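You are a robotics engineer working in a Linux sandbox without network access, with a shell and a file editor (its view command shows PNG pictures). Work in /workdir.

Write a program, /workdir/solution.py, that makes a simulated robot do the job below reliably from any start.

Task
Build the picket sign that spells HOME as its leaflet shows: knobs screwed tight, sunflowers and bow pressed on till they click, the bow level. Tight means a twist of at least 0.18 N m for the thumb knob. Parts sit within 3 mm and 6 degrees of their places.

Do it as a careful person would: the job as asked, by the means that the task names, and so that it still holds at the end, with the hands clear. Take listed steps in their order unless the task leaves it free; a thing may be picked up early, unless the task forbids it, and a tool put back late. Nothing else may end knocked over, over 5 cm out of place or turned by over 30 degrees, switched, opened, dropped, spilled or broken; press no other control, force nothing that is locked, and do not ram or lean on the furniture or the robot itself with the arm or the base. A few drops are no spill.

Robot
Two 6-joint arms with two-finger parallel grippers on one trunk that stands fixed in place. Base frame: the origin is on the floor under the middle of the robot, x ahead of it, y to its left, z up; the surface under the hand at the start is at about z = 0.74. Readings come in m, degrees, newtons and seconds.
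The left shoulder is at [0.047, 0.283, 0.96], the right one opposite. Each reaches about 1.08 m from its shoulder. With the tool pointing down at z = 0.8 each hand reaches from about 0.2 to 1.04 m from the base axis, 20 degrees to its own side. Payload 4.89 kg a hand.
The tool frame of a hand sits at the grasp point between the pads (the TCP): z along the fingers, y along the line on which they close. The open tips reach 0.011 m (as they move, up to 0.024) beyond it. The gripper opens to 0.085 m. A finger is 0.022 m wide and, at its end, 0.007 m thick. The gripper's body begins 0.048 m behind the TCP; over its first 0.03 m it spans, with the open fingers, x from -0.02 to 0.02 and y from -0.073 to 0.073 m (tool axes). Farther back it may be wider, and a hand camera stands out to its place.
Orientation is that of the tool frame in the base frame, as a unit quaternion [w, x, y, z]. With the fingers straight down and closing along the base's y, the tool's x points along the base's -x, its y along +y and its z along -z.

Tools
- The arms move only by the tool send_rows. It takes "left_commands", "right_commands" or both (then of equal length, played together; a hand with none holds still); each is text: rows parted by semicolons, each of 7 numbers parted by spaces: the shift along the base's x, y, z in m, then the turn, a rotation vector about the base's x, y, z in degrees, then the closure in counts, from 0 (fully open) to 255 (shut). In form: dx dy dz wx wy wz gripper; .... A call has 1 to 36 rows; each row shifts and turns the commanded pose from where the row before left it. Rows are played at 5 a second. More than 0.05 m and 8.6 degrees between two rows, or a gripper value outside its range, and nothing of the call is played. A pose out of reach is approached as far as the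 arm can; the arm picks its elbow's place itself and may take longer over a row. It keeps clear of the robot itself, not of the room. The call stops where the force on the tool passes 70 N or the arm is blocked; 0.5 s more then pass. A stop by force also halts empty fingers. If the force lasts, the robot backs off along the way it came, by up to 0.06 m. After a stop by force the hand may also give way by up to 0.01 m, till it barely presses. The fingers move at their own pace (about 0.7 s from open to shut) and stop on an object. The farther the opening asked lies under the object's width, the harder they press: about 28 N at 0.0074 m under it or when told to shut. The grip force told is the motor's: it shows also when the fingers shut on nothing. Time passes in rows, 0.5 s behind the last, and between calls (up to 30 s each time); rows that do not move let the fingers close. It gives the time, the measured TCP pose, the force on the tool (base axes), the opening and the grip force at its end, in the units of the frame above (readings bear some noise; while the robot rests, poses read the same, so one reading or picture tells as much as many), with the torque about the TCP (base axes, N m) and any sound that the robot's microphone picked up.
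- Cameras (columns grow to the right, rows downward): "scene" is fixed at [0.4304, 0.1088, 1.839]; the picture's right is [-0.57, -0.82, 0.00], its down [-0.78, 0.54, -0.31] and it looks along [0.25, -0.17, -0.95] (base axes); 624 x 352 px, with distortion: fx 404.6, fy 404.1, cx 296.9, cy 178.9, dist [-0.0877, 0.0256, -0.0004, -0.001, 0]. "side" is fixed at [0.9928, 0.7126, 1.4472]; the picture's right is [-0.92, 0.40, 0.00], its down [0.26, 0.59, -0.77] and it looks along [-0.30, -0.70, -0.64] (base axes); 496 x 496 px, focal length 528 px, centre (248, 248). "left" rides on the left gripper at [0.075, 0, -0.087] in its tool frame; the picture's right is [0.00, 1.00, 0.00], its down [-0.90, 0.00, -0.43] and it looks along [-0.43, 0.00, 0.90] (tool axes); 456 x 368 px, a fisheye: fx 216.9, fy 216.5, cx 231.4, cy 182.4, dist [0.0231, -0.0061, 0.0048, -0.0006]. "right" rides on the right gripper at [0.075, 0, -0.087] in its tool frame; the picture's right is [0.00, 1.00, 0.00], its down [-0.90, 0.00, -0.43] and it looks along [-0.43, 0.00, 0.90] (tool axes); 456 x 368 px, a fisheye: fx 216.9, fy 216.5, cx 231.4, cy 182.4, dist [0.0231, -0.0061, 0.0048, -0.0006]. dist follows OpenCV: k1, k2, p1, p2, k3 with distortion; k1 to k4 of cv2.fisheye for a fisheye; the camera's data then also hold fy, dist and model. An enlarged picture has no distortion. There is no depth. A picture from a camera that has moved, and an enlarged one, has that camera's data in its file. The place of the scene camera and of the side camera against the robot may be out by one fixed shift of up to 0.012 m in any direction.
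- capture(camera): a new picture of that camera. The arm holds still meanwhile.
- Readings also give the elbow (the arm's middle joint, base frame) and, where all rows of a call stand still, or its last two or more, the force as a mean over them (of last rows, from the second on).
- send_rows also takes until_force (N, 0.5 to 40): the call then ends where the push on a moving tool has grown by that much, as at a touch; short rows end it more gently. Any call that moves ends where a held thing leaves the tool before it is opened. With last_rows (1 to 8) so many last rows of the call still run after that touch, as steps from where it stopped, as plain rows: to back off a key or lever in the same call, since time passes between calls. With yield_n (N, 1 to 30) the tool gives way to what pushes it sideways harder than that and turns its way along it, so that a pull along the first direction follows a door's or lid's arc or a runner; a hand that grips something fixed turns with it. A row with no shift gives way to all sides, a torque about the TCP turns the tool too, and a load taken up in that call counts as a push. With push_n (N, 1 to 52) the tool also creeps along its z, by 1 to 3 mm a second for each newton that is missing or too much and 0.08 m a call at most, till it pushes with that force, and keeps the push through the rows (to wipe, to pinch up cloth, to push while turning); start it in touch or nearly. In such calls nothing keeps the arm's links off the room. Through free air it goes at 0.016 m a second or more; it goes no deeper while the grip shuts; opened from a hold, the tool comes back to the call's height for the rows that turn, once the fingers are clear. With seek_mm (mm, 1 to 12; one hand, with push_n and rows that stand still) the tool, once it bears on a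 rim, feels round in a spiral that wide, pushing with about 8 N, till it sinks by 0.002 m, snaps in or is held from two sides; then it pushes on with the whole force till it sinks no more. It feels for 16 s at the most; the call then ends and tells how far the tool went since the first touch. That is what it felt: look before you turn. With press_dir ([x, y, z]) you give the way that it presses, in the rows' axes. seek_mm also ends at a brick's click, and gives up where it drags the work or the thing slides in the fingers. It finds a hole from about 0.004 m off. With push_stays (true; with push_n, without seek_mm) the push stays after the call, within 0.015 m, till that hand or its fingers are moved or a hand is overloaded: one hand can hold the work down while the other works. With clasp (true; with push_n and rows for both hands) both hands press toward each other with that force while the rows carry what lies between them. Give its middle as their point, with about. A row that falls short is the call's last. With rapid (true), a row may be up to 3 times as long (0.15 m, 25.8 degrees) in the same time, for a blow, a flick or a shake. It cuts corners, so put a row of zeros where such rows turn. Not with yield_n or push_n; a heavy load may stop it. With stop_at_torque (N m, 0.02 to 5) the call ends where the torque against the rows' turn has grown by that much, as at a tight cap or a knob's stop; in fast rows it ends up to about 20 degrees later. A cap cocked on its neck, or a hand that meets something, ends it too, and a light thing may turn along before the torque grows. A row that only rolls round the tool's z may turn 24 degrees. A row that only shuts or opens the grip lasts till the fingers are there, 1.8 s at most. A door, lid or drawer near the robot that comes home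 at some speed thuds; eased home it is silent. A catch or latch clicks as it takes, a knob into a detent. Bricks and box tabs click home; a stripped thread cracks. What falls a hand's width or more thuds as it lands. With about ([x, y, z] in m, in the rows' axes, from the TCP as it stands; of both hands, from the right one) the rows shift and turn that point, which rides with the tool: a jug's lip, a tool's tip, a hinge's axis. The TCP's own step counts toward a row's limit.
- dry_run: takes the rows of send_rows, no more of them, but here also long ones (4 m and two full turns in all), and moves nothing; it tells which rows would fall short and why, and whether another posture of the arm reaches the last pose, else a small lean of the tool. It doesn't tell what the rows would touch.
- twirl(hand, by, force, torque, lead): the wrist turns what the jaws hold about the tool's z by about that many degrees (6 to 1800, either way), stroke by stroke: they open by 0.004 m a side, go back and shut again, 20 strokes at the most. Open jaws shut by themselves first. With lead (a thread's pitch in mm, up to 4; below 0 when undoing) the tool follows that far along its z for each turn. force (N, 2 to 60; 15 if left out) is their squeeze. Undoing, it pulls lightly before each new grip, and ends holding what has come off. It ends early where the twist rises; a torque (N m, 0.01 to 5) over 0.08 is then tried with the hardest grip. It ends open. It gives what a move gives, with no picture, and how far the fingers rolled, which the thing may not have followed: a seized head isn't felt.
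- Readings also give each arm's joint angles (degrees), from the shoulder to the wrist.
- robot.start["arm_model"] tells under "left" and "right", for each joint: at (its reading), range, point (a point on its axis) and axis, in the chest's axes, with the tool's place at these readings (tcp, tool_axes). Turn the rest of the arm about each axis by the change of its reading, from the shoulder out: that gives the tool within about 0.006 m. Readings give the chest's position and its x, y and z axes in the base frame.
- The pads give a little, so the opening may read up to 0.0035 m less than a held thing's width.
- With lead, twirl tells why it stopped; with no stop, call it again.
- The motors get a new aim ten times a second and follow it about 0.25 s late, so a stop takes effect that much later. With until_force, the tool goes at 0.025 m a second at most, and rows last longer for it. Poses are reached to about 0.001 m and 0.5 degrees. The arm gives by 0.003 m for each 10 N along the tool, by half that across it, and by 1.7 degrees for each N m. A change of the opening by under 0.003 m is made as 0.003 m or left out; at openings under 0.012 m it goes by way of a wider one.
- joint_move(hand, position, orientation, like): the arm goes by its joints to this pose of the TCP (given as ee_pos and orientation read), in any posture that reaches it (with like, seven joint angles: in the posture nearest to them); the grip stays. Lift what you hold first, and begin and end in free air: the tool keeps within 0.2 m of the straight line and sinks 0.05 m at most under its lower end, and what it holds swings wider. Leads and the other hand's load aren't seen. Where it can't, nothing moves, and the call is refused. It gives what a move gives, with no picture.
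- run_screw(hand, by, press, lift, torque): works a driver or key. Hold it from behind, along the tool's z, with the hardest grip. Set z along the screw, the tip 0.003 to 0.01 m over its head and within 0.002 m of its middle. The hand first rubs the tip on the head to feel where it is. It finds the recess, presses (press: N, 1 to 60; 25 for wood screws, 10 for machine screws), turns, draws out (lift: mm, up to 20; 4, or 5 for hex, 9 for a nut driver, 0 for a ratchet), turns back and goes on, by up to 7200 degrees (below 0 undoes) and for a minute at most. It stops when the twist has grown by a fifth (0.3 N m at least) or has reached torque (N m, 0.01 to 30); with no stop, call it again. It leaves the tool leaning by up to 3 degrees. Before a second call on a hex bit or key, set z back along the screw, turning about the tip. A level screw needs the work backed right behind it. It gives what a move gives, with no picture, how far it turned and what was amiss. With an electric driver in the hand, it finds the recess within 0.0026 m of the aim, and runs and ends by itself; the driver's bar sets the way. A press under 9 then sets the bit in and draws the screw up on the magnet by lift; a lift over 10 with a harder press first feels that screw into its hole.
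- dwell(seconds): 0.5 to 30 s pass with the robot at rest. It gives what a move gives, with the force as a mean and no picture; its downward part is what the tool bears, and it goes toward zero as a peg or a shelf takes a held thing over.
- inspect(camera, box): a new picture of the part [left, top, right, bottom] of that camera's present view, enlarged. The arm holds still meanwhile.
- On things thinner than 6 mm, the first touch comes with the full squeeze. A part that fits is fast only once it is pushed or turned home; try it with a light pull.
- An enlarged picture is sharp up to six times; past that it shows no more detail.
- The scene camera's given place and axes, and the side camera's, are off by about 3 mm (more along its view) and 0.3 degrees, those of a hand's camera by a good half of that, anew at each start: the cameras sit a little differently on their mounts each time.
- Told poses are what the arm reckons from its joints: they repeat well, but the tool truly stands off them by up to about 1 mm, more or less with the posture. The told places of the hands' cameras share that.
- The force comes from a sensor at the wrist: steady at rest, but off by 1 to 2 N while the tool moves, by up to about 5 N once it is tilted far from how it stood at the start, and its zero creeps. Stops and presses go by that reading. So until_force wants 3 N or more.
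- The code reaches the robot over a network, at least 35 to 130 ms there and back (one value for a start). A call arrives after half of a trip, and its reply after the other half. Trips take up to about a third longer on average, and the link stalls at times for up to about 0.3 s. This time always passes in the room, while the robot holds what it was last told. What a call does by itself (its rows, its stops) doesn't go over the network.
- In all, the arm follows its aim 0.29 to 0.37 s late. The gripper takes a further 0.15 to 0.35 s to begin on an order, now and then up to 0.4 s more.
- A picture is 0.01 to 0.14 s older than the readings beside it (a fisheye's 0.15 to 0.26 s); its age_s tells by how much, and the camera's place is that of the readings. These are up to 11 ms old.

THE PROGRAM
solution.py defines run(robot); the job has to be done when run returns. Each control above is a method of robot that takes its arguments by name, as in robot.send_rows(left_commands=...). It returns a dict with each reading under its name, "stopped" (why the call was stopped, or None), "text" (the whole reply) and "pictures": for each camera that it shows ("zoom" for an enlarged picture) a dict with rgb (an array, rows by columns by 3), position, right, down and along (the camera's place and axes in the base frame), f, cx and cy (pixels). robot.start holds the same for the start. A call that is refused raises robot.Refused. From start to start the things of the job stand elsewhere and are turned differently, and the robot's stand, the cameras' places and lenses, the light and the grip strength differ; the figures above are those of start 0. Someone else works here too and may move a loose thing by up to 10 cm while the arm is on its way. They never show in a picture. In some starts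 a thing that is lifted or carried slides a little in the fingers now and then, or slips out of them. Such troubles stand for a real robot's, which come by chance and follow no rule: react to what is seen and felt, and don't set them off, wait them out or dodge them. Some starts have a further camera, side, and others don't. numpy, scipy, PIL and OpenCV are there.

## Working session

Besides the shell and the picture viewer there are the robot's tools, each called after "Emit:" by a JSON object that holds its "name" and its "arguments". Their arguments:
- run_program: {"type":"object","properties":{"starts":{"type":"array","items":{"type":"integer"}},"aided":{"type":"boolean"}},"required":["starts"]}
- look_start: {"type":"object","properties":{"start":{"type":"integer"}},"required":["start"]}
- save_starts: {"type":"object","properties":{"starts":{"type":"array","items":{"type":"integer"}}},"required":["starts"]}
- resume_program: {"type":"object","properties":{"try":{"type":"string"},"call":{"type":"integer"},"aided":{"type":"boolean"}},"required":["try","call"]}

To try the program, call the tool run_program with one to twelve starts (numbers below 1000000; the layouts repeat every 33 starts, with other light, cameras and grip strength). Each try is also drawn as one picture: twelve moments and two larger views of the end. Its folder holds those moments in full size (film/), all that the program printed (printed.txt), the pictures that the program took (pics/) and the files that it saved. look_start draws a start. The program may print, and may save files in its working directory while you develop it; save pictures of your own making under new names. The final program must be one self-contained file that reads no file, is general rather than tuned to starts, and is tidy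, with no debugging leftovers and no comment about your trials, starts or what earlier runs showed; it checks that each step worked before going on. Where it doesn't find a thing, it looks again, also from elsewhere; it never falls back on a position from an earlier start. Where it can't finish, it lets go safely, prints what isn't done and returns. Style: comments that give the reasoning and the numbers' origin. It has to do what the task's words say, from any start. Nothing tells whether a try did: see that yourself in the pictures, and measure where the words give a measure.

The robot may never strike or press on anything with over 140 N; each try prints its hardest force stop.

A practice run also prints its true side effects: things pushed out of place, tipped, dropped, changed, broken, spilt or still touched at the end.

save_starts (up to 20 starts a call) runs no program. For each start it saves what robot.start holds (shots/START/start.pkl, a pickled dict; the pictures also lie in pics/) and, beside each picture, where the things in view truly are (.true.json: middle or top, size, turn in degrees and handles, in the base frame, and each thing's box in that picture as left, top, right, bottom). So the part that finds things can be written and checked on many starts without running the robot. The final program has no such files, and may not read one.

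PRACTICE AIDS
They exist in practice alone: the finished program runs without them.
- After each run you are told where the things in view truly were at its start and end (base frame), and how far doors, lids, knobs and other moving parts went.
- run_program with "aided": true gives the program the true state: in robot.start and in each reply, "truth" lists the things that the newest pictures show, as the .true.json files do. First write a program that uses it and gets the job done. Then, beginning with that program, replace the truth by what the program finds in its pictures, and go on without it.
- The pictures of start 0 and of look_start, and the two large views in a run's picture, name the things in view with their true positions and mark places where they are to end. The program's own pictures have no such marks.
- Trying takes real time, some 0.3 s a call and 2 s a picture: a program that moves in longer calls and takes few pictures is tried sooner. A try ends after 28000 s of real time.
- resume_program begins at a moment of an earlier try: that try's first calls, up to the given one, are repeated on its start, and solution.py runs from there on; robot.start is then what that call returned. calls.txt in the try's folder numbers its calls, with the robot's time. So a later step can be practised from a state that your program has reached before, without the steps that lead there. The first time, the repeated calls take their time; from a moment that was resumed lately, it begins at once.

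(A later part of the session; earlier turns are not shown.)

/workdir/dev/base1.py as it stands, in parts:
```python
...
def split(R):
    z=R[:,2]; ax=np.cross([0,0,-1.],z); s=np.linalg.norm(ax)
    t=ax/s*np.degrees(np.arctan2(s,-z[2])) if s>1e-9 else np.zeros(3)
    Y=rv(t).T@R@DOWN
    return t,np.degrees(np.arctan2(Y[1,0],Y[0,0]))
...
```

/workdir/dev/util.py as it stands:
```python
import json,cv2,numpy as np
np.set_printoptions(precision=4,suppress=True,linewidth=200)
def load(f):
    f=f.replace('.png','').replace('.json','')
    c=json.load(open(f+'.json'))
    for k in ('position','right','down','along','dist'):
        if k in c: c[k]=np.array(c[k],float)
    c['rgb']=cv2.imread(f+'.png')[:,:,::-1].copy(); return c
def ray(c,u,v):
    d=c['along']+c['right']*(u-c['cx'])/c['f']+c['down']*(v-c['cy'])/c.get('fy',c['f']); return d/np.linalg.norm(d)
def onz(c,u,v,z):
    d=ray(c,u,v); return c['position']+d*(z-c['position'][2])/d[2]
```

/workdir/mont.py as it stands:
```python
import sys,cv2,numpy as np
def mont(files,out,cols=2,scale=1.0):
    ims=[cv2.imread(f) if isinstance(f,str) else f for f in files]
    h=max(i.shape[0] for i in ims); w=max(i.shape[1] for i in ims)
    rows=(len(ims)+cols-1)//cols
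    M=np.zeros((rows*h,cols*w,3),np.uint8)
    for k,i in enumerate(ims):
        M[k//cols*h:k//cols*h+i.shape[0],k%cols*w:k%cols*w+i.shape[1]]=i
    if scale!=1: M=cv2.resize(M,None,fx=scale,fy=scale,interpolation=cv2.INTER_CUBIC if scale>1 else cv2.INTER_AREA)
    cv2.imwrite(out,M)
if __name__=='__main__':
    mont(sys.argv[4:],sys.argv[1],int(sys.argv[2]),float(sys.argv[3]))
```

View /workdir/dev/t.png

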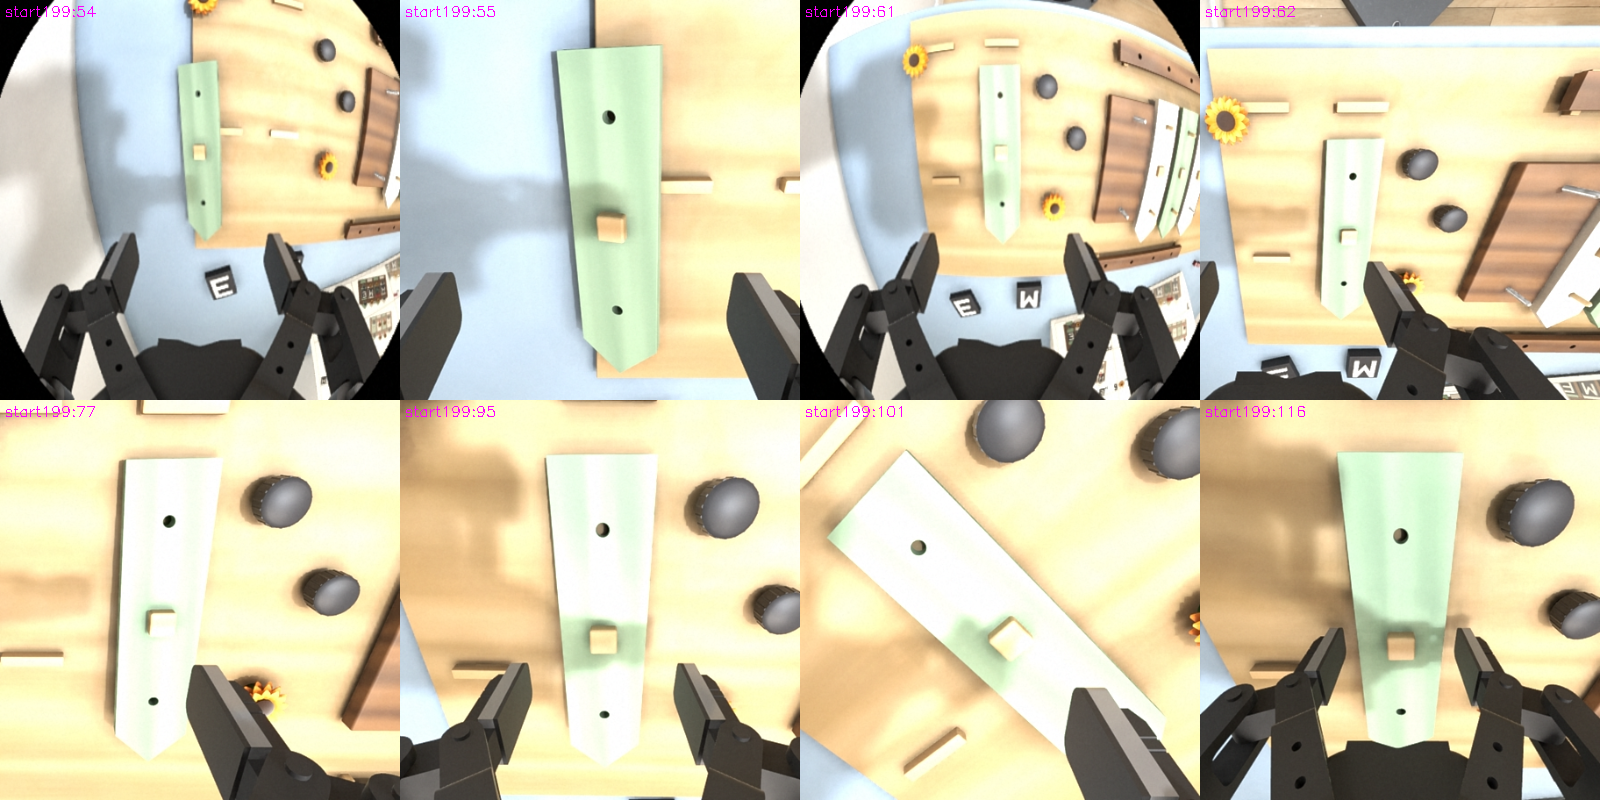

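```bash
cd /workdir; sed -n 1,45p dev/vis.py; ls runs/052_start26/pics | grep png | sort -n | tail -85 | tr '\n' ' '
```

```text
import glob,json,sys,time
exec(''.join(open(f).read() for f in sorted(glob.glob('/workdir/src/[1-4]*.py'))))
np.set_printoptions(precision=3,suppress=True,linewidth=200)
sys.path.insert(0,'/workdir/dev'); sys.path.insert(0,'/workdir')
from util import load
from mont import mont
import pickle
def mount_of(start,side):
    c=start['pictures'][side]; m=start['arm_model'][side]
    T=frame(start[side+'_ee_pos'],Rotation.from_matrix(np.array(m['tool_axes']).T).as_matrix())
    A=Rotation.from_matrix(np.array([c['right'],c['down'],c['along']]).T).as_matrix()
    return inverse(T)@frame(c['position'],A)
def draw(view,model,pose,others=(),s=2,reach=1.0,grip=False):
    im=cv2.resize(view.rgb.astype(np.uint8)[:,:,::-1],None,fx=s,fy=s,interpolation=cv2.INTER_CUBIC).copy()
    for L in model.layers:
        p,n=contour(view,L,pose,others)
        if len(p)<4: continue
        o,w=find_edges(view,L,p,n,reach*MM)
        for u,oo,ww in zip(view.project(p),o,w):
            cv2.circle(im,tuple(np.round(((u+.5)*s-.5)*16).astype(int).tolist()),12,(0,255,0) if ww>.3 and abs(oo)<.4*MM*reach else (0,0,255),-1,cv2.LINE_AA,4)
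    if grip:
        for so,T in view.gripper:
            w=carry(T,so.corners)
            if (view.local(w)[:,2]>0.005).all(): cv2.polylines(im,[cv2.convexHull(((view.project(w)+.5)*s).astype(np.int32))],True,(255,255,0),1)
    return im
def rect(view,pose,z,hx,hy,res=0.1,grid=5):
    xs=np.arange(hx,-hx,-res); ys=np.arange(hy,-hy,-res)
    P=np.stack(np.broadcast_arrays(xs[:,None],ys[None,:],z),-1)*MM
    im=view.colours(view.project(carry(pose,P))).astype(np.uint8)[:,:,::-1].copy()
    if grid:
        for x in range(-200,201,grid):
            for y in range(-200,201,grid):
                cv2.circle(im,(int(round((hy-y)/res)),int(round((hx-x)/res))),2 if x==0 or y==0 else 1,(255,0,255),-1)
    return im
def show(T): return '%s tilt %.2f head %.2f'%((T[:3,3]*1000).round(2),tilt(T),heading(T))
def lv(run,n):
    d=pickle.load(open(glob.glob('/workdir/runs/%s/v%03d.pkl'%(run,n))[0],'rb'))
    d['shot']['rgb']=cv2.imdecode(np.frombuffer(d['jpg'],np.uint8),1)
    v=View(d['shot'],d['tool'],d['mount'],d['opening']); v.side=d['side']; v.number=n; v.time=d['time']
    dim=0
    if v.fisheye is None:
        for m in range(n-1,-1,-1):
            if (run,m) not in _WH:
                e=pickle.load(open('/workdir/runs/%s/v%03d.pkl'%(run,m),'rb')); _WH[run,m]=(e['side'],_lv0(run,m).level if e['shot'].get('model')=='fisheye' or e['shot'].get('dist') is not None and len(e['shot']['dist'])==4 else None)
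            if _WH[run,m][0]==v.side and _WH[run,m][1]: dim=0.75*_WH[run,m][1]; break
1261_zoom.png 1263_right.png 1265_zoom.png 1267_zoom.png 1270_zoom.png 1280_zoom.png 1286_zoom.png 1289_zoom.png 1290_zoom.png 1291_zoom.png 1301_zoom.png 1302_zoom.png 1304_zoom.png 1307_left.png 1309_zoom.png 1311_zoom.png 1323_left.png 1325_zoom.png 1327_zoom.png 1339_left.png 1341_zoom.png 1343_zoom.png 1355_left.png 1357_zoom.png 1360_zoom.png 1362_left.png 1364_zoom.png 1366_zoom.png 1378_left.png 1380_zoom.png 1382_zoom.png 1394_left.png 1396_zoom.png 1398_zoom.png 1410_left.png 1412_zoom.png 1414_zoom.png 1416_left.png 1418_zoom.png 1420_zoom.png 1432_left.png 1434_zoom.png 1436_zoom.png 1448_left.png 1450_zoom.png 1452_zoom.png 1464_left.png 1466_zoom.png 1468_zoom.png 1470_left.png 1472_zoom.png 1474_zoom.png 1486_left.png 1488_zoom.png 1490_zoom.png 1502_left.png 1505_zoom.png 1507_zoom.png 1519_left.png 1521_zoom.png 1523_zoom.png 1525_left.png 1527_zoom.png 1529_zoom.png 1541_left.png 1543_zoom.png 1545_zoom.png 1557_left.png 1559_zoom.png 1561_zoom.png 1573_left.png 1575_zoom.png 1577_zoom.png 1579_left.png 1581_zoom.png 1583_zoom.png 1595_left.png 1597_zoom.png 1599_zoom.png 1611_left.png 1613_zoom.png 1615_zoom.png 1627_left.png 1629_zoom.png 1631_zoom.png 
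```

```bash
cd /workdir; cat > dev/raw.py <<'E'
import sys,glob,cv2,numpy as np
run=sys.argv[1]; ims=[]
for n in sys.argv[2].split(','):
    f=glob.glob('/workdir/runs/%s/pics/%s_*.png'%(run,n))[0]
    im=cv2.resize(cv2.imread(f),(400,400)); cv2.putText(im,n,(4,16),0,0.5,(255,0,255),1); ims.append(im)
while len(ims)%4: ims.append(ims[0]*0)
cv2.imwrite('/workdir/dev/t.png',np.vstack([np.hstack(ims[i:i+4]) for i in range(0,len(ims),4)]))
E
python3 dev/raw.py 052_start26 1307,1309,1311,1323,1325,1327,1339,1341,1343,1355,1357,1360; cat runs/052_start26/pics/1309_zoom.json | head -c 900
```

```text
{"position": [0.8888, 0.3997, 0.9411], "right": [0.0061, 1.0, -0.0052], "down": [0.9036, -0.0033, 0.4284], "along": [0.4284, -0.0073, -0.9036], "f": 1379.7, "cx": 611.9, "cy": 95.7, "age_s": 0.166}
```

View /workdir/dev/t.png

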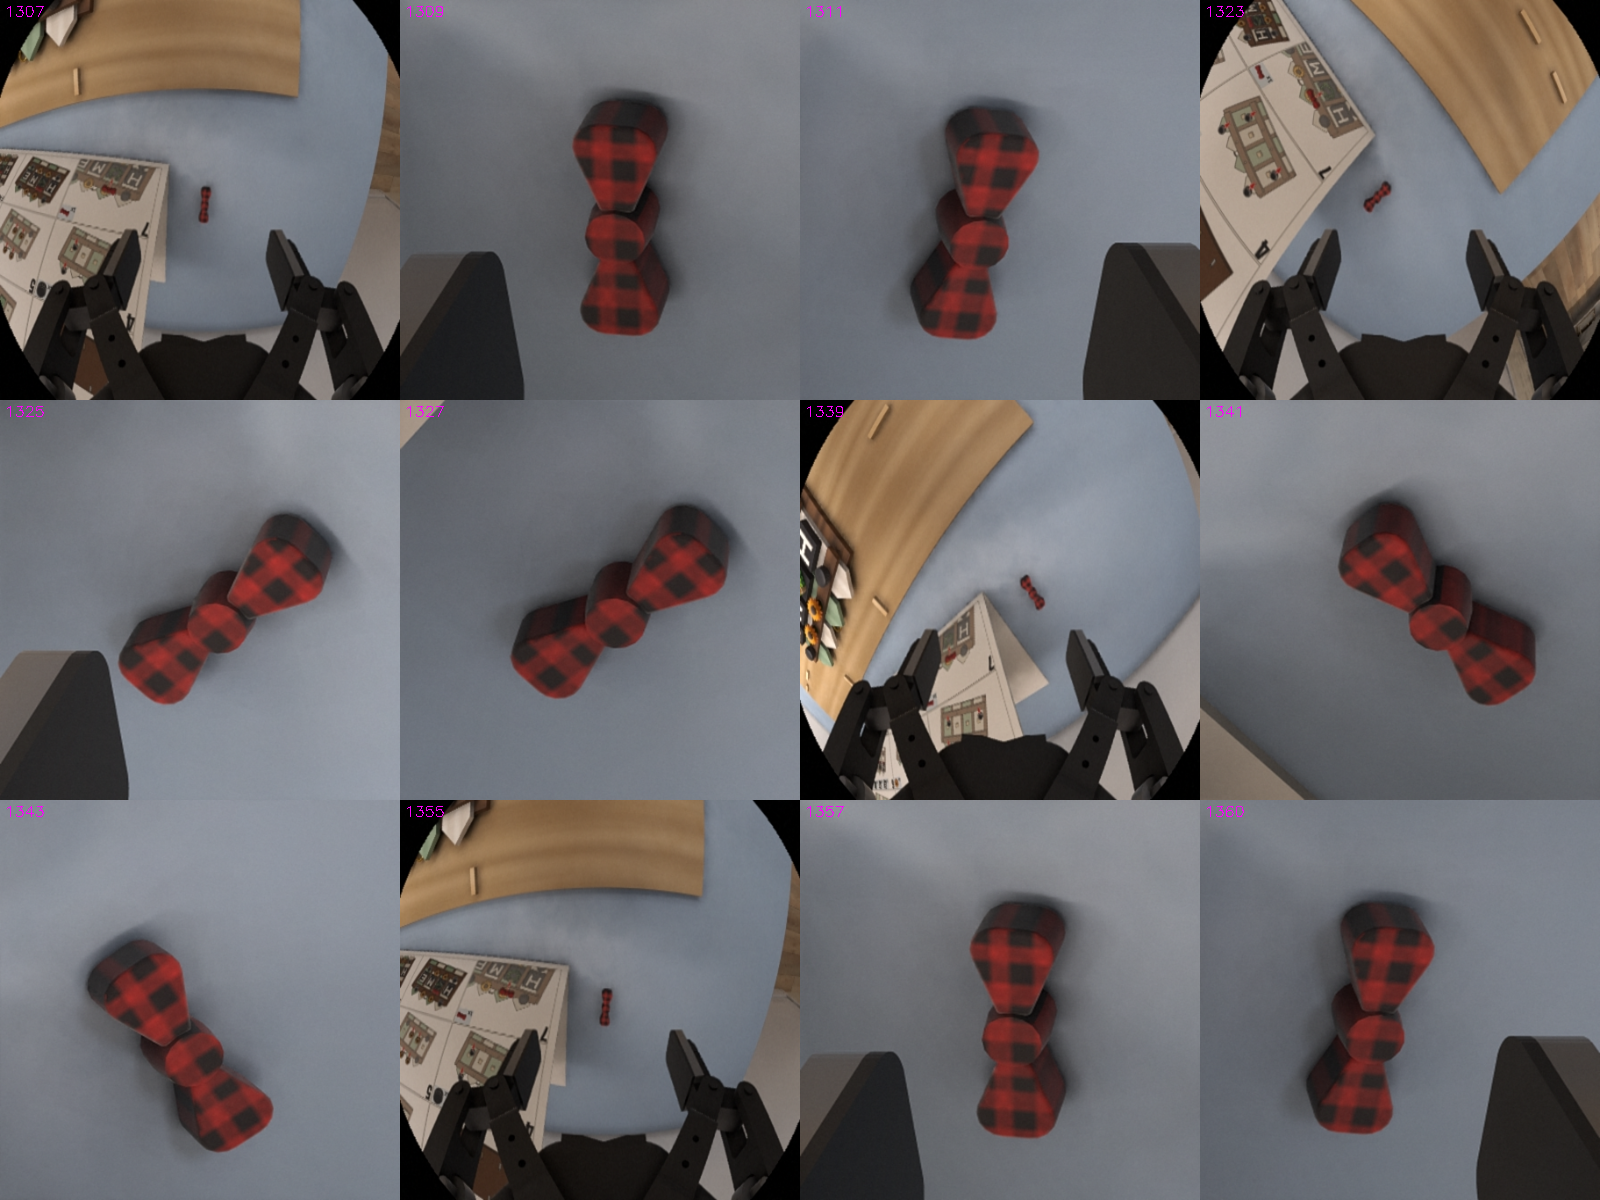

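```bash
cd /workdir; cat src/70_handling.py
```

```text
# ---------------------------------------------------------------- picking up and putting down

GIVE = 0.3 * MM  # how far the arm gives along the tool for each newton
# The jaws are asked for this much less than a part's width: 7.4 mm give the full grip, and the pads
# may give by 3.5 mm. Told to shut, jaws that miss would run on into whatever is beside the part.
SQUEEZE = 0.012


def lean_cost(tool):
    return lean_of(tool) / 30 + (lean_of(tool) / 28) ** 2


def failure_cost(tool, faces, failed):
    """Faces at which a grasp has failed are dear, more so at the same place and lean."""
    cost = 0
    for other in (pose for pose, tried in failed if tried is faces):
        near = (np.linalg.norm((tool - other)[:3, 3]) < 0.012
                and abs(tool[:3, 1] @ other[:3, 1]) > 0.94)
        cost += 0.7 + near * (1.3 + 1.5 * (turn_between(tool, other) < 25))
    return cost


class Handling(Scene):
    """Choosing a grasp, taking a part with it and laying it down again."""

    # ---- planning

    def picks(self, part, mounting):
        """All ways to take a part where it lies, as (cost, arm, grasp), cheapest first."""
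        if part.model.period == ROUND:  # turn its frame so that spin 0 closes along a level line
            axis = part.pose[:3, 2]
            level = unit(np.cross(UP, axis * [1, 1, 0] if 1 < tilt(part.pose) < 179 else [1, 0, 0]))
            across = unit(np.cross(level, axis))
            part.pose = frame(part.pose[:3, 3], np.c_[across, np.cross(axis, across), axis])
        found = []
        for grasp in grasps_of(part, mounting):
            tool = part.pose @ grasp.tool
            if grasp.slack > 0 and lean_of(tool) < 50:
                cost = (grasp.cost + grasp.faces.cost * (3 if mounting else 1) + lean_cost(tool)
                        + abs(lean_and_spin(tool[:3, :3])[1]) / 400
                        + failure_cost(tool, grasp.faces, part.failed))
                found += [(cost + (arm is not self.arm_for(part)), arm, grasp)
                          for arm in self.arms if self.may_go(arm, tool)]
        return sorted(found, key=lambda pick: pick[0])

    def may_go(self, arm, tool):
        """Whether an arm can work at this pose and draw back from it, clear of the parked one."""
        return (all(arm.reaches(shifted(tool, -back * tool[:3, 2])) for back in (0, 0.035))
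                and arm.sense * (tool[1, 3] - self.berth(self.other(arm))[1, 3]) > 0.18)

    def rehearse(self, arm, *stations):
        """Whether the robot would take a hand down to each pose, once the other one is parked.

        Only the robot knows where an arm meets the trunk or the other arm."""
        other, goals = self.other(arm), []
        for tool in stations:
            behind = arm.nearest(shifted(tool, -0.045 * tool[:3, 2]))
            goals += [arm.nearest(shifted(behind, 0.04 * UP)), tool, behind]
        first, then = other.strides(self.berth(other)), arm.strides(*goals)
        try:
            reply = self.robot.dry_run(**other.commands(first + [np.zeros(6)] * len(then)),
                                       **arm.commands([np.zeros(6)] * len(first) + then))
        except self.robot.Refused:  # the way winds too much for one call
            note('    REHEARSAL REFUSED')  #DEV
            return False
        if 'fall short' in reply['text']: note('      rehearsal', reply['text'])  #DEV
        return 'fall short' not in reply['text']

    def crowding(self, tool, opening, bodies, overlap=1.5 * MM):
        """A cost for how near the hand comes to things; infinite where it would hit them. The
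        hand's outline is a generous one, so a little overlap is no contact yet."""
        points = hand_at(tool, opening)
        ground = self.room.over_ground(points)
        gap = min(clearance(points, bodies), clearance(points, self.room.leaflet) - 0.008)
        if ground < 0 or gap < -overlap:
            return np.inf
        return (max(0.0, 1.5 - ground / MM) + max(0.0, 4 - gap / MM)) / 1.5

    def plan(self, part, picks, goals):
        """The cheapest way to carry a part, or None; goals(grasp) gives (cost, pose) to end in."""
        best, others = Carry(None, None, None, None, np.inf), self.others(part)
        for cost, arm, grasp in picks:
            if cost >= best.cost:
                break
            tool = part.pose @ grasp.tool
            # Wide jaws forgive more; narrow ones fit between neighbours.
            crowded, opening = min(
                (self.crowding(tool, opening, others) + extra, opening) for extra, opening in
                ((0, grasp.width + 0.016), (1, grasp.width + 0.008)))
            # A 9 mm plank may hide between two of the hand's points, but not at both depths.
            if (cost + crowded >= best.cost or np.isinf(
                    self.crowding(shifted(tool, -0.005 * tool[:3, 2]), opening, others))):
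                continue
            ends = [(cost + crowded + extra + lean_cost(goal @ grasp.tool)
                     + turn_between(goal @ grasp.tool, tool) / 400, goal)
                    for extra, goal in goals(grasp)]
            for total, goal in sorted(ends, key=lambda end: end[0]):
                if total < best.cost and self.may_go(arm, goal @ grasp.tool):
                    total += self.crowding(goal @ grasp.tool, grasp.width + 0.004, others)
                    if total < best.cost:
                        if not self.rehearse(arm, tool, goal @ grasp.tool):
                            break
                        best = Carry(arm, grasp, opening, goal, total)
        return best

    def plan_mounting(self, part, target):
        goals = [(0, goal) for goal in alike(target, part.model)]
        return self.plan(part, self.picks(part, True), lambda grasp: goals)

    def free_spots(self, part, target):
        """Flat places to put a part down: bare table, the two lanes of the board beside the back,
        which carry no support sticks, or where such a part lay at first. The nearest to the target
        come first."""
        others, spots = self.others(part) + self.room.leaflet, []

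        def patch(margin):
            low, high = part.model.corners.min(0) - margin, part.model.corners.max(0) + margin
            return list(itertools.product(*np.linspace(low, high, 24).T[:2], [0.006]))

        wide, narrow = patch(0.012), patch(0)
        for x, y in itertools.product(np.arange(-0.13, 0.3, 0.03), np.arange(-0.57, 0.58, 0.03)):
            lane = 0.18 < abs(y) < 0.25
            pose = frame(np.r_[carry(self.back.pose, [x, y, 0])[:2], BOARD_Z if lane else TABLE_Z],
                         self.back.pose[:3, :3])
            area = carry(pose, wide)
            on_board = within(self.room.board, area)
            if ((on_board.all() and np.ptp(area[:, 1]) < 0.09 if lane else not on_board.any())
                    and within(self.room.table, area, 0.02).all()
                    and clearance(area, others) > 0.008):
                spots.append(pose)
        for kind, pose in self.beds:
            area = carry(pose, narrow)
            # Pickets and rails rest on sticks, and evenly only if they lie square to the board.
            square = abs(wrap(heading(pose) - heading(self.back.pose), 180)) < 6
            if (MODELS[kind] is MODELS[part.kind] and (square or part.model.radius < 0.05)
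                    and within(self.room.board, area, -0.003).all()
                    and clearance(area, others) > 0.004):
                spots.append(pose)
        if part.model.period == 360:  # the wrist's stops may allow one way round only
            middle = frame(part.model.middle)
            spots += [pose @ middle @ frame(axes=rot_z(180)) @ inverse(middle) for pose in spots]
        return sorted(spots, key=lambda pose: np.linalg.norm(
            carry(pose, part.model.middle)[:2] - target[:2, 3]) + turn_between(pose, target) / 9000)

    @staticmethod
    def lay_downs(part, grasp, spot):
        """Poses in which to let a part go on a spot, with their costs. The hand can't lean more
        than 45 degrees, but a part rights itself from a lean, and one that is upside down gains
        by being laid on its side."""
        found, angles = [], (grasp.roll, grasp.pitch)
        tipping = part.kind in TUMBLING or part.overturned or lean_of(grasp.tool) > 45
        turns = range(0, 360, 30 if tipping and part.model.radius < 0.05 else part.model.period)
        for kept in {tuple(np.clip(angles, -lean, lean)) for lean in (25, 35, 45)}:
            tipped = frame(axes=tool_axes(grasp.spin, *kept) @ grasp.tool[:3, :3].T)
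            left = tilt(tipped)
            if tipping or kept == angles:
                lowest = min(carry(tipped, part.model.corners)[:, 2].min(),
                             hand_at(tipped @ grasp.tool, grasp.width)[:, 2].min() - 1.5 * MM)
                found += [(left / 12 if left < RIGHTING[part.kind] + 1 else left / 3,
                           shifted(spot @ frame(axes=rot_z(turn)) @ tipped, -lowest * UP))
                          for turn in turns]
        return found

    def plan_restaging(self, part, picks, target):
        """A way to lay a part down somewhere from where it can be mounted."""
        plans, lying, tried = [Carry(None, None, None, None, np.inf)], part.pose, []
        for spot in self.free_spots(part, target):
            if any(np.linalg.norm(spot - other) < 0.05 for other in tried):
                continue
            part.pose = spot
            onward = self.plan_mounting(part, target).cost
            part.pose = lying
            if onward < 5:
                tried.append(spot)
                goals = functools.partial(self.lay_downs, part, spot=spot)
                plans.append(self.plan(part, picks, goals))
                plans[-1].cost += onward
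            if plans[-1].cost < 6 or len(tried) > 9:
                break
        return min(plans, key=lambda plan: plan.cost)

    def plan_handover(self, part, giver, target):
        """The two plans that turn a picket face up; one hand can't lean far enough for that.

        The giver holds it by its edges over the back, rolled by 45 degrees. The other hand takes
        it across its thickness, rolls it on by 90 degrees and lays it down."""
        place = self.back.pose[:3, 3] + 0.1 * UP  # the lower fingers then pass 40 mm over the pegs
        roll = rot([135 * giver.sense, 0, 0])
        goals = [(0, frame(place, roll @ rot_z(turn))) for turn in (0, 180)]
        offer = self.plan(part, [(cost, arm, grasp) for cost, arm, grasp in self.picks(part, False)
                                 if arm is giver and grasp.faces is PICKET_EDGES],
                          lambda grasp: goals)
        if offer.cost == np.inf:
            return offer, offer
        lying, part.pose = part.pose, offer.goal
        # Along the picket each gripper takes up 40 mm; 30 mm more keep them apart.
        picks = [(cost, arm, grasp) for cost, arm, grasp in self.picks(part, False)
                 if arm is not giver and grasp.faces.edge and grasp.pitch == 0
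                 and abs(grasp.centre[0] - offer.grasp.centre[0]) > 0.069]
        onward, part.pose = self.plan_restaging(part, picks, target), lying
        return offer, onward

    # ---- taking

    @staticmethod
    def touch_down(arm, way, steps, force=5):
        """Move by the steps (mm) along a direction till something pushes back; short steps stop
        more gently. Tells whether something did."""
        rows = [np.r_[way * step * MM, 0, 0, 0] for step in steps]
        return bool(arm.play(rows, until_force=force))

    def hover(self, arm, tool, opening):
        arm.aim_jaws(opening)
        self.travel(arm, self.standoff(arm, shifted(tool, -0.045 * tool[:3, 2]), 0.005))

    def straddle(self, arm, tool, grasp):
        """Bring the open fingers down round a part; False if they don't get deep enough."""
        way = tool[:3, 2]
        arm.settle(shifted(tool, -0.027 * way))
        touched = self.touch_down(arm, way, [4] * 5 + [2, 2, 1, 1, 1])
        short = (tool - arm.pose)[:3, 3] @ way
        if short > (min(2.5 * MM, grasp.slack + 0.5 * MM) if touched else 5 * MM):
            note('    BLOCKED', short, touched)  #DEV
            return False
        arm.settle(shifted(tool, -way * (short + MM if touched else 0)))
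        return True

    def refit(self, part, views):
        """Improve a located part's pose with a further picture; False if it has been moved."""
        if not self.shows(views[-1], part):
            note('    MOVED')  #DEV
            return False
        lean = 0.2 if tilt(part.pose) < 1 else 2
        part.pose = fit_pose(part.model, part.pose, views, CLOSE, (2, 2, 2, lean, lean, 2),
                             self.others(part)).pose
        note('    refit', show(part.pose))  #DEV
        return True

    def close_on(self, part, plan, views):
        """Go in, correcting the aim with a picture before and after, and shut the jaws."""
        arm, grasp = plan.arm, plan.grasp
        self.hover(arm, part.pose @ grasp.tool, plan.opening)
        views = views + [arm.picture(part.surround(0.008))]
        if not (self.refit(part, views) and self.straddle(arm, part.pose @ grasp.tool, grasp)
                and self.refit(part, views + [arm.picture(part.surround(0.006))])):
            return False
        aside, way = (part.pose @ grasp.tool - arm.pose)[:3, 3], arm.pose[:3, 2]
        arm.settle(shifted(arm.pose, aside - way * (aside @ way)))
        arm.jaws(grasp.width - SQUEEZE)
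        note('    gripped', arm.opening, arm.reply[arm.side + '_grasp_force'], 'hold', show(inverse(arm.pose) @ part.pose))  #DEV
        if -4.5 * MM < arm.opening - grasp.width < 2 * MM:  # the pads may give by 3.5 mm
            return True
        note('    WRONG WIDTH')  #DEV
        arm.jaws(plan.opening)
        return False

    def take(self, part, plan, views):
        """Pick a part up, or take it over from the other hand; returns the load, or None."""
        arm, giver = plan.arm, self.other(plan.arm)
        part.failed.append((part.pose @ plan.grasp.tool, plan.grasp.faces))  # till it has worked
        if not self.close_on(part, plan, views):
            arm.slide(-0.04 * arm.pose[:3, 2])
            return None
        hold = inverse(arm.pose) @ part.pose
        # The pads centre the part between them, while it still lies at the height it had.
        hold = shifted(hold, [0, -carry(hold, plan.grasp.centre)[1], 0])
        arm.load = load = Load(arm, part, plan.grasp, hold)
        if giver.load:
            self.let_go(giver.load, 0.008)
            self.park(giver)
        self.look_at_load(load, (1.5, 1, 0.2, 0.3, 0.3, 2))
        if self.touch_down(arm, UP, [5] * 6, 6):  # no part weighs a newton, so it is caught
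            note('    CAUGHT')  #DEV
            self.let_go(load)
            return None
        part.fast, part.failed, part.put_off = False, [], 0
        return load

    @staticmethod
    def look_at_load(load, spread=None):
        """Measure how the part sits in the jaws; tells whether it was seen well.

        Without a spread, it is taken for one that may have slid down or swung between the pads.
        """
        part, far = load.part, spread is None
        spread = spread or (0.5, 0.2, 2, 0.3, 1.5, 0.7)
        if part.kind == 'sunflower':  # its heart alone doesn't show a lean
            spread = spread[:3] + STILL[3:]
        part.pose = load.pose
        view = load.arm.picture(part.surround(0.005))

        def fit_from(hold):
            return fit_pose(part.model, view.tool @ hold, [view], (4,) + CLOSE, spread,
                            axes=view.tool[:3, :3])

        fit = fit_from(load.hold)
        if far and fit.share < 0.5:
            pads = frame(carry(load.hold, load.grasp.centre))
            best = max((fit_from(shifted(pads, [x, 0, z]) @ frame(axes=rot([0, pitch, 0]))
                                 @ inverse(pads) @ load.hold)
                        for x, z, pitch in itertools.product((-0.004, 0, 0.004), (0, 0.005),
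                                                             (-14, -7, 0, 7, 14))),
                       key=lambda fit: fit.share)
            note('    SLID? %.2f %.2f' % (fit.share, best.share))  #DEV
            fit = best if best.share > fit.share + 0.1 else fit
        hold, part.pose = inverse(view.tool) @ fit.pose, fit.pose
        note('    in hand', view.number, 'shift', (hold - load.hold)[:3, 3] * 1000, 'turn', rotvec(hold[:3, :3] @ load.hold[:3, :3].T), 'share %.2f' % fit.share, 'w', load.arm.opening)  #DEV
        load.hold = hold
        return fit.share > 0.25

    def drag_free(self, part):
        """Draw a part that is hemmed in 20 mm toward the open, with shut fingers on its top.

        Under 4 N the pads hold better than the part's underside, and too weakly to move the sign.
        """
        arm, others = self.arm_for(part), self.others(part)
        points = carry(part.pose, part.model.inner)
        points[:, 2] = top = part.corners[:, 2].max()

        def openness(step):  # among equally open ways, the one away from the table's edge
            return (sum(clearance(points + step * share, others) for share in (0.3, 0.6, 1))
                    - 0.1 * np.linalg.norm(part.middle + step - self.back.middle))

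        def cost(tool):
            return sum(self.crowding(end, 0, others) if self.may_go(arm, end) else np.inf
                       for end in (tool, shifted(tool, step)))

        step = max(ring(20, 0, count=12), key=openness)
        tool = min((frame(np.r_[part.middle[:2], top + tip_reach(0)], rot_z(spin) @ DOWN)
                    for spin in (0, 45, -45, 90)), key=cost)
        part.put_off += 1
        note('  DRAG', step * 1000, cost(tool))  #DEV
        if cost(tool) < np.inf:
            self.hover(arm, tool, 0)
            arm.settle(shifted(tool, UP * 0.006))
            if self.touch_down(arm, -UP, [1] * round((top - part.middle[2]) / MM + 8), 3):
                arm.slide(step, 0.002, push_n=4)
            note('    dragged', (arm.pose - tool)[:3, 3] * 1000, arm.force)  #DEV
            arm.slide(0.04 * UP, 0.01)

    # ---- putting down

    @staticmethod
    def unload(arm):
        """Draw back till the tool no longer presses, or it would spring forward when opened."""
        for _ in range(4):
            if arm.force[2] > 2.5:
                arm.slide(UP * GIVE * (arm.force[2] + 1), rest=2)

    def let_go(self, load, spare=0.003):
        """Take the push off, open just enough and draw the fingers out."""
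        arm = load.arm
        arm.load, load.part.pose = None, load.pose
        self.unload(arm)
        arm.jaws(load.width + spare)
        arm.slide(-0.03 * arm.pose[:3, 2], 0.01)

    def put_down(self, load, goal):
        self.travel(load.arm, shifted(load.tool_for(goal), UP * 0.03))
        self.look_at_load(load)
        if not load.arm.move(shifted(load.tool_for(goal), UP * 0.008), rest=0, until_force=6):
            self.touch_down(load.arm, -UP, [1] * 22, 4)
        self.let_go(load, 0.01)

    def set_aside(self, load):
        """Lay a part down flat on a free place, or else where it was taken from."""
        part, others = load.part, self.others(load.part)
        note('    SET ASIDE')  #DEV
        for spot in self.free_spots(part, load.origin):
            goal = nearest_alike(spot, part.model, load.pose)
            tool = load.tool_for(goal)
            if self.may_go(load.arm, tool) and self.crowding(tool, load.width + 0.01, others) < 2:
                return self.put_down(load, goal)
        return self.put_down(load, load.origin)

    def turn_over(self, part, views, target):
        """Lay a picket face up, by handing it from one arm to the other."""
        offer, onward = min((self.plan_handover(part, giver, target) for giver in self.arms),
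                            key=lambda plans: plans[0].cost + plans[1].cost)
        note('  plan TURN OVER', *[p.grasp and (p.arm.side, p.grasp.name, p.grasp.pitch, round(float(p.cost), 1), show(p.goal)) for p in (offer, onward)])  #DEV
        load = onward.cost < np.inf and self.take(part, offer, views)
        if not load:
            part.put_off += 1
            return
        self.travel(offer.arm, load.tool_for(offer.goal))
        self.look_at_load(load)
        taken = self.take(part, onward, [])
        if taken:
            self.put_down(taken, onward.goal)
        elif offer.arm.load:
            self.set_aside(load)

    def give_up_loads(self):
        """After a slip: the part lies somewhere below the hand."""
        for arm in self.arms:
            load, arm.load = arm.load, None
            if load:
                note('    DROPPED at', show(load.pose), arm.reply['time_s'])  #DEV
                load.part.pose = frame(np.r_[load.pose[:2, 3], BOARD_Z], rot_z(heading(load.pose)))
                arm.jaws(load.width + 0.004)
```

```bash
cd /workdir; cat src/50_arm.py src/55_grasp.py
```

```text
# ---------------------------------------------------------------- one arm with its camera

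DOWN = np.diag([-1.0, 1.0, -1.0])  # fingers down, closing along y, camera on the robot's side
FULL_OPENING = 0.085
LEFT_THE_TOOL = 'left the tool'  # the robot's words for a thing that has slipped out
LINK_ROOM = 0.07  # the wrist's housing stands about 0.06 m out from the forearm's line
STRAIGHT = 0.9945  # the arm's stretch with the elbow still bent by 12 degrees

# stretch: 1 for a straight arm; bearing: the first joint's turn; twist: the last one's; out and
# low: how far to its side and how far down the forearm's end reaches.
Posture = collections.namedtuple('Posture', 'stretch bearing twist out low')


class Dropped(Exception):
    """The carried part has left the jaws."""


def lean_and_spin(axes):
    """A tool orientation as a lean (rotation vector) after a spin about the vertical."""
    lean = swing(-UP, axes[:, 2])
    return lean, heading(rot(lean).T @ axes @ DOWN)


def rows_through(poses):
    return [np.r_[b[:3, 3] - a[:3, 3], rotvec(b[:3, :3] @ a[:3, :3].T)]
            for a, b in zip(poses, poses[1:])]


class Arm:
    def __init__(self, robot, side):
        self.robot, self.side, self.sense = robot, side, 1 if side == 'left' else -1
        self.load, self.heard = None, ''
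        start = robot.start
        self.read(start)
        self.closure = 0
        self.tint, self.level = None, 0  # the board's colour, and its brightness in a whole picture
        self.lens = start['pictures'][side]
        model = start['arm_model'][side]
        chest = frame(start['chest position'], np.array(start['chest axes']).T)
        self.base = carry(chest, model['point'][0])
        axes = np.array([self.lens[name] for name in ('right', 'down', 'along')], float).T
        self.mount = inverse(self.pose) @ frame(self.lens['position'],
                                                Rotation.from_matrix(axes).as_matrix())
        # Till the room has been seen, no link goes farther out than the shoulder already stands.
        self.bound = self.sense * self.base[1] + LINK_ROOM

    def read(self, reply):
        w, x, y, z = reply[self.side + '_orientation']
        axes = Rotation.from_quat([x, y, z, w]).as_matrix()
        self.pose = frame(reply[self.side + '_ee_pos'], axes)
        self.force = np.array(reply.get(self.side + '_mean force', reply[self.side + '_ft_force']))
        self.heard += str(reply.get('heard') or '')
        self.torque = np.array(reply[self.side + '_ft_torque'])  #DEV
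        self.opening = reply[self.side + '_width']
        self.reply = reply
        note('   ', self.side[0], reply['time_s'], (self.pose[:3, 3] * 1000).round(1), 'f', self.force.round(1), 'tq', self.torque, 'w', self.opening, extras(reply) or '', level=2)  #DEV
        return reply

    def posture(self, pose):
        """The arm's shape with the tool at a pose.

        From the arm's model: 0.242 m from the wrist to the TCP, wrist links of 0.1 and 0.134 m,
        and 0.817 m of upper arm and forearm.
        """
        wrist = pose[:3, 3] - 0.242 * pose[:3, 2] - self.base
        aside = np.arcsin(min(1.0, 0.134 / np.hypot(*wrist[:2])))
        bearing = np.arctan2(wrist[1], wrist[0]) + self.sense * aside
        across = np.array([-np.sin(bearing), np.cos(bearing), 0.0])
        link = unit(np.cross(pose[:3, 2], across))
        span = wrist - 0.1 * link
        span -= across * (span @ across)
        return Posture(stretch=np.linalg.norm(span) / 0.817, bearing=np.degrees(bearing),
                       twist=np.degrees(np.arctan2(-link @ pose[:3, 1], -link @ pose[:3, 0])),
                       out=self.sense * (self.base + span)[1] + LINK_ROOM,
                       low=(self.base + span)[2] - LINK_ROOM)

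    def reaches(self, pose, planning=True):
        """Within reach, with the wrist off its stops at 175 degrees and the forearm off the wall
        and the kit. A plan leaves a little to spare for the corrections that follow."""
        arm, used = self.posture(pose), not planning
        return (0.25 < arm.stretch < STRAIGHT + 0.004 * used and abs(arm.twist) < 168 + 6 * used
                and arm.out <= self.bound + 0.003 * used and arm.low > TABLE_Z + 0.07 - 0.01 * used)

    def nearest(self, pose):
        """The pose, drawn in from the end of the arm's reach and from the wall as far as needed."""
        for _ in range(200):
            arm = self.posture(pose)
            if arm.stretch > STRAIGHT:
                pose = shifted(pose, -0.003 * rot_z(arm.bearing)[:, 0])
            elif arm.out > self.bound:
                pose = shifted(pose, [0, -0.003 * self.sense, 0])
            else:
                break
        return pose

    def path(self, start, goal, step=0.045):
        """Poses on the straight way, spinning the way round that the wrist's stops allow."""
        ends = []
        for pose in (start, goal):
            lean, spin = lean_and_spin(pose[:3, :3])
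            arm = self.posture(pose)
            spin += 360 * round((arm.twist + arm.bearing - spin) / 360)
            ends.append(np.r_[pose[:3, 3], lean, spin])
        change = ends[1] - ends[0]
        turn = np.linalg.norm(change[3:6]) + abs(change[6])
        count = int(np.ceil(max(np.linalg.norm(change[:3]) / step, turn / 8.2, 1e-6)))
        stations = ends[0] + change * np.linspace(0, 1, count + 1)[:, None]
        return [frame(s[:3], rot(s[3:6]) @ rot_z(s[6]) @ DOWN) for s in stations]

    def commands(self, rows):
        """Rows of six numbers with the present closure, as the robot takes them."""
        return {self.side + '_commands': '; '.join(
            ' '.join(f'{value:.5f}' for value in row) + f' {self.closure}' for row in rows)}

    def play(self, rows, **options):
        """Send rows; returns why they stopped, if so."""
        for first in range(0, len(rows), 36):
            self.read(self.robot.send_rows(**self.commands(rows[first:first + 36]), **options))
            stopped = self.reply['stopped'] or ''
            if 'out of reach' in self.reply['text']: note('    FELL SHORT', [l for l in self.reply['text'].split('\n') if 'out of reach' in l])  #DEV
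            # Jaws that have shut by 5 mm more are empty, even before the robot says so.
            if self.load and (LEFT_THE_TOOL in stopped or self.opening < self.load.width - 0.005):
                raise Dropped
            if stopped:
                return stopped
        return ''

    def move(self, *goals, step=0.045, rest=2, **options):
        """Go through poses; the still rows at the end let the arm and its pictures catch up."""
        rows = [row for start, goal in zip((self.pose,) + goals, goals)
                for row in rows_through(self.path(start, goal, step))]
        return self.play(rows + [np.zeros(6)] * rest, **options)

    def strides(self, *goals):
        """The same way in long rows, for a dry run."""
        legs = [self.path(start, goal, 1) for start, goal in zip((self.pose,) + goals, goals)]
        return [row for leg in legs for row in rows_through(leg[:-1:7] + leg[-1:])]

    def settle(self, goal):
        """The joints move in steps of about 1 mm at the tool, so try again if it lands far off."""
        for _ in range(4):
            self.move(goal, rest=1)
            if (np.linalg.norm((self.pose - goal)[:2, 3]) < 0.5 * MM
                    and np.linalg.norm(rotvec(self.pose[:3, :3] @ goal[:3, :3].T)) < 0.3):
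                break

    def slide(self, shift, step=0.03, rest=0, **options):
        """Shift the commanded pose, so that a press keeps its force and the aim its correction."""
        count = max(1, int(np.ceil(np.linalg.norm(shift) / step)))
        row = np.r_[np.asarray(shift, float) / count, 0, 0, 0]
        return self.play([row] * count + [np.zeros(6)] * rest, **options)

    def wait(self, rows, **options):
        return self.play([np.zeros(6)] * rows, **options)

    def aim_jaws(self, opening):
        self.closure = int(np.clip(round(255 * (1 - opening / FULL_OPENING)), 0, 255))

    def jaws(self, opening):
        self.aim_jaws(opening)
        self.wait(2)

    def picture(self, points=None):
        """A whole picture, or an enlarged one that takes in the points (six times at most)."""
        if points is None:
            shot = self.robot.capture(camera=self.side)['pictures'][self.side]
        else:
            whole = View(self.lens, self.pose, self.mount, self.opening)
            size = np.array(whole.rgb.shape[1::-1])
            # Beyond 150 px from the middle an undistorted picture would get too coarse.
            pixels = np.clip(whole.project(points), whole.centre - 150, whole.centre + 150)
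            middle = (pixels.min(0) + pixels.max(0)) / 2
            half = max(np.ptp(pixels, axis=0).max() / 2, size[0] / 14)
            box = np.r_[np.maximum(middle - half, 0), np.minimum(middle + half, size - 1)]
            reply = self.robot.inspect(camera=self.side, box=[int(value) for value in box])
            shot = reply['pictures']['zoom']
        view = View(shot, self.pose, self.mount, self.opening)
        self.tint = self.tint or board_tint(view)
        if points is None:
            view.paint, self.level = paint(view, self.tint, 0)
        else:  # with no board in view, a dark part may pass for it; shade takes a quarter at most
            view.paint = paint(view, self.tint, 0.75 * self.level)[0]
        if self.load:
            self.load.part.pose = self.load.pose
        view.load = self.load.part.bodies if self.load else []
        keep(self, shot, view)  #DEV
        return view


# ---------------------------------------------------------------- grasps

STEEP = 40  # a large part that leans more than this stands on its edge


class Part:
    """A piece of the kit. A plaque's name is known only once it has been read."""

    def __init__(self, kind, pose, name=None):
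        self.kind, self.name, self.pose = kind, name or kind, pose
        self.spot, self.seat = (0, 0, 0), None  # once mounted: its place (mm) and pose on the back
        self.fast = False  # whether it has been felt to go home
        self.failed = []  # the tool's pose and the faces of each grasp that came to nothing
        self.put_off = 0  # how often no grasp was found

    @property
    def model(self):
        return MODELS[self.name]

    @property
    def bodies(self):
        return self.model.at(self.pose)

    @property
    def middle(self):
        return carry(self.pose, self.model.middle)

    @property
    def corners(self):
        return carry(self.pose, self.model.corners)

    @property
    def setbacks(self):
        return len(self.failed) + self.put_off

    @property
    def overturned(self):
        """Whether it is a plaque that has to be laid flat before it can be read."""
        return self.kind == 'plaque' and tilt(self.pose) > STEEP

    @property
    def face_down(self):
        """Whether it is a picket that one hand can't turn face up."""
        return self.model is PICKET and tilt(self.pose) > 130

    def surround(self, margin):
        """Points round the part, for framing a picture."""
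        return np.vstack([self.corners + margin * way for way in SIX_WAYS])


# A pair of faces to take a part by, in mm and degrees. spins: the turns of the jaws that meet them
# (0 closes along the part's y); middle, tips: the heights of the faces' middle and of the finger
# tips; offsets: how far along the faces the grip may lie from the part's middle; pitch: how far the
# tool may lean about its closing line and still mount the part; aside: the shift in the tool's x
# and y by which the held part uncovers its place for the hand's camera; play: how far from their
# middle the 22 mm pads may take a small part. The others serve just to move a part. rolls: how far
# the tool may be turned about the faces' length (up to 30 the pads hold two opposite edges, at 90
# they close across the part's thickness, edge away from its middle); ends: offsets at which a part
# that has fallen beside the sign stands out past the pickets.
Faces = collections.namedtuple(
    'Faces', 'spins width middle tips offsets pitch aside cost play rolls edge ends',
    defaults=((0,), 0, (0, 0), 0, 0, (0,), 0, ()))


class Grip:
    """How a kind is held and put on, in mm.

    entry: how far over its place the part first meets what it goes onto.
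    rest: how far over its place it stops under a light push, once it is on.
    """

    def __init__(self, faces, entry, rest=0):
        self.faces, self.entry, self.rest = faces, entry * MM, rest * MM


ALONG_Y, ALONG_X, EVERY_WAY = (0, 180), (90, 270), range(0, 360, 30)
STUB = PEG_TOP - 2 * PLANK  # what stands out of the rails
# A picket's boss offers less hold than its edges, but is free however the picket has fallen.
PICKET_EDGES = Faces(ALONG_Y, 52, 5, 2.2, (0, -20, 20, -40, 40), pitch=20, aside=(0, 55),
                     rolls=(-18, 0, 18))
PICKET_GRIP = Grip([PICKET_EDGES,
                    Faces(ALONG_Y, 15.6, 12.8, 10, aside=(0, 55), cost=2.5),
                    Faces(ALONG_X, 15.6, 12.8, 10, pitch=20, aside=(-45, 0), cost=2.5),
                    Faces(ALONG_Y, PLANK, 4.5, -2.5, (0, -30, 30, -72, 72), rolls=(-90, 90),
                          edge=19)], PEG_TOP)
GRIPS = {
    'white picket': PICKET_GRIP,
    'green picket': PICKET_GRIP,
    'rail': Grip([Faces(ALONG_X, 26, 5, 2.2, (0, -15, 15, -66, 66), pitch=30, aside=(0, 40),
                        rolls=(-30, -15, 0, 15, 30), ends=(-135, 135)),
                  Faces(ALONG_X, PLANK, 4.5, -2.5, (0, -33, 33, -66, 66), rolls=(-90, 90), edge=6,
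                        ends=(-135, 135))], PEG_TOP - PLANK),
    'knob': Grip([Faces(EVERY_WAY, 27.2, 10.5, 4, play=6)], STUB, rest=6),
    'sunflower': Grip([Faces(EVERY_WAY, 37, 15, 7, pitch=10, play=6)], STUB, rest=1.6),
    'plaque': Grip([Faces(ALONG_Y, 50, 10, 6, (0, -10, 10), pitch=20, aside=(-40, 0)),
                    Faces(ALONG_X, 56, 10, 6, (0, -10, 10), pitch=20, aside=(-40, 0), cost=0.2)],
                   BOSS_TOP - PLANK),
    'bow': Grip([Faces(ALONG_Y, 46, 6, 2.2, pitch=10, play=6),
                 Faces(ALONG_X, 11.4, 6, 2.2, pitch=10, cost=0.2)], POST_TOP - POST_SHOULDER),
}
TUMBLING = ('knob', 'sunflower', 'bow')  # the small parts, which may be found lying any way up
# Leans from which the parts right themselves: well under those at which their weight passes over
# the edge of their foot.
RIGHTING = {'knob': 25, 'sunflower': 25, 'bow': 35, 'plaque': 45, 'rail': 60, 'white picket': 65,
            'green picket': 65}


def tool_axes(spin, roll, pitch):
    return rot_z(spin) @ rot([roll, 0, 0]) @ rot([0, pitch, 0]) @ DOWN


class Grasp:
    """One way to hold a part. In the part's frame, tool is the tool's pose and centre the place
    between the pads; dodge shifts the fingers away from what the part lies on or beside."""

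    def __init__(self, faces, spin, roll, pitch, offset, dodge):
        self.name = spin, faces.width, roll, offset, (dodge * 1000).round(1).tolist()  #DEV
        self.faces, self.width = faces, faces.width * MM
        self.spin, self.roll, self.pitch = spin, roll, pitch
        self.centre = rot_z(spin) @ [offset, -faces.edge * np.sign(roll), faces.middle] * MM
        skew, lean = abs(wrap(roll, 90)), np.radians(abs(pitch))
        self.cost = abs(offset) / 30 + skew / 10 + np.linalg.norm(dodge) / (2 * MM)
        axes, depth = tool_axes(spin, roll, pitch), (faces.middle - faces.tips) * MM
        if abs(pitch) <= 30:  # a leaning pad's corner mustn't come much lower than upright tips do
            lower = max(0.0, 9 * MM * np.sin(lean) - depth * (1 - np.cos(lean)))
            dodge = dodge - lower * tool_axes(spin, roll, 0)[:, 2]
        beyond = depth + self.width / 4 * np.sin(np.radians(skew))  # to get at the lower edge
        self.tool = frame(self.centre + dodge - axes[:, 2] * (tip_reach(self.width) - beyond), axes)
        # The tips have to come within 1 mm of the faces' middle; slack is what they have to spare.
        self.slack = depth + dodge @ axes[:, 2] + 1 * MM


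def grasps_of(part, mounting):
    """The grasps that suit a part: those to mount it with, or all by which it can be moved."""
    up, leaning = part.pose[2, :3], tilt(part.pose)
    for faces in GRIPS[part.kind].faces:
        if mounting:
            pitches = () if part.overturned else range(-faces.pitch, faces.pitch + 1, 5)
        elif part.kind in TUMBLING:
            pitches = range(-180, 180, 10)
        elif part.overturned or part.face_down:
            pitches = range(-180, 180, 15)
        else:
            pitches = range(-30, 31, 10)
        rolls = [roll for roll in faces.rolls if roll == 0 or leaning > 10 and not mounting]
        offsets = faces.offsets + (() if mounting else faces.ends)
        for spin, roll in itertools.product(faces.spins, rolls):
            dodges = [up * lift for lift in ((0, 2, 4, 6) if leaning > 3 else (0,))]
            if faces.play and not (mounting and part.kind == 'knob'):  # it turns on the tool's axis
                dodges += [np.cross(up, rot_z(spin)[:, 1]) * faces.play * side for side in (-1, 1)]
            for pitch, offset, dodge in itertools.product(pitches, offsets, dodges):
                yield Grasp(faces, spin, roll, pitch, offset, dodge * MM)


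@functools.lru_cache(maxsize=None)
def hand_cloud(opening_mm):
    """Points on the fingers, the gripper's body, the camera and the wrist, in the tool frame."""
    solids = gripper_solids(opening_mm * MM) + [
        prism(oblong(20, 100, -25, 25), -76, -135), prism(oblong(-55, 55, -55, 55), -140, -300)]
    points = []
    for solid in solids:
        faces = np.sort(ConvexHull(solid.corners).simplices)
        for edge in {pair for face in faces for pair in itertools.combinations(face, 2)}:
            a, b = solid.corners[list(edge)]
            count = int(np.linalg.norm(a - b) / max(0.004, solid.radius / 5)) + 2
            points.append(np.linspace(a, b, count))
    return np.unique(np.vstack(points).round(5), axis=0)


def clearance(points, bodies):
    """The least distance from the points to the (solid, pose) bodies, up to 30 mm."""
    least = 0.03
    for solid, pose in bodies:
        near = np.linalg.norm(points - carry(pose, solid.middle), axis=1) < solid.radius + least
        if near.any():
            least = min(least, solid.gap(carry(inverse(pose), points[near])).min())
    return least


def hand_at(pose, opening):
    return carry(pose, hand_cloud(round(opening / MM)))


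def alike(pose, model):
    """The poses in which a part looks the same as in this one."""
    return [pose @ frame(axes=rot_z(turn)) for turn in range(0, 360, model.period or 30)]


def turn_between(a, b):
    return np.linalg.norm(rotvec(a[:3, :3] @ b[:3, :3].T))


def nearest_alike(pose, model, other):
    """Of the poses that look like this one, that which is turned most like the other."""
    if model.period == ROUND:
        return frame(pose[:3, 3], rot(swing(other[:3, 2], pose[:3, 2])) @ other[:3, :3])
    return min(alike(pose, model), key=lambda turned: turn_between(turned, other))


def lean_of(tool):
    return angle(tool[:3, 2], -UP)


class Carry:
    """A plan to bring a part somewhere: the arm, its grasp, how far the jaws open round the part,
    and the part's pose at the end."""

    def __init__(self, arm, grasp, opening, goal, cost):
        self.arm, self.grasp, self.opening, self.goal, self.cost = arm, grasp, opening, goal, cost


class Load:
    """A part in an arm's jaws; hold is its pose in the tool frame, origin where it lay."""

    def __init__(self, arm, part, grasp, hold):
        self.arm, self.part, self.grasp, self.hold = arm, part, grasp, hold
        self.width, self.origin = arm.opening, part.pose

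    @property
    def pose(self):
        return self.arm.pose @ self.hold

    def tool_for(self, pose):
        return pose @ inverse(self.hold)
```

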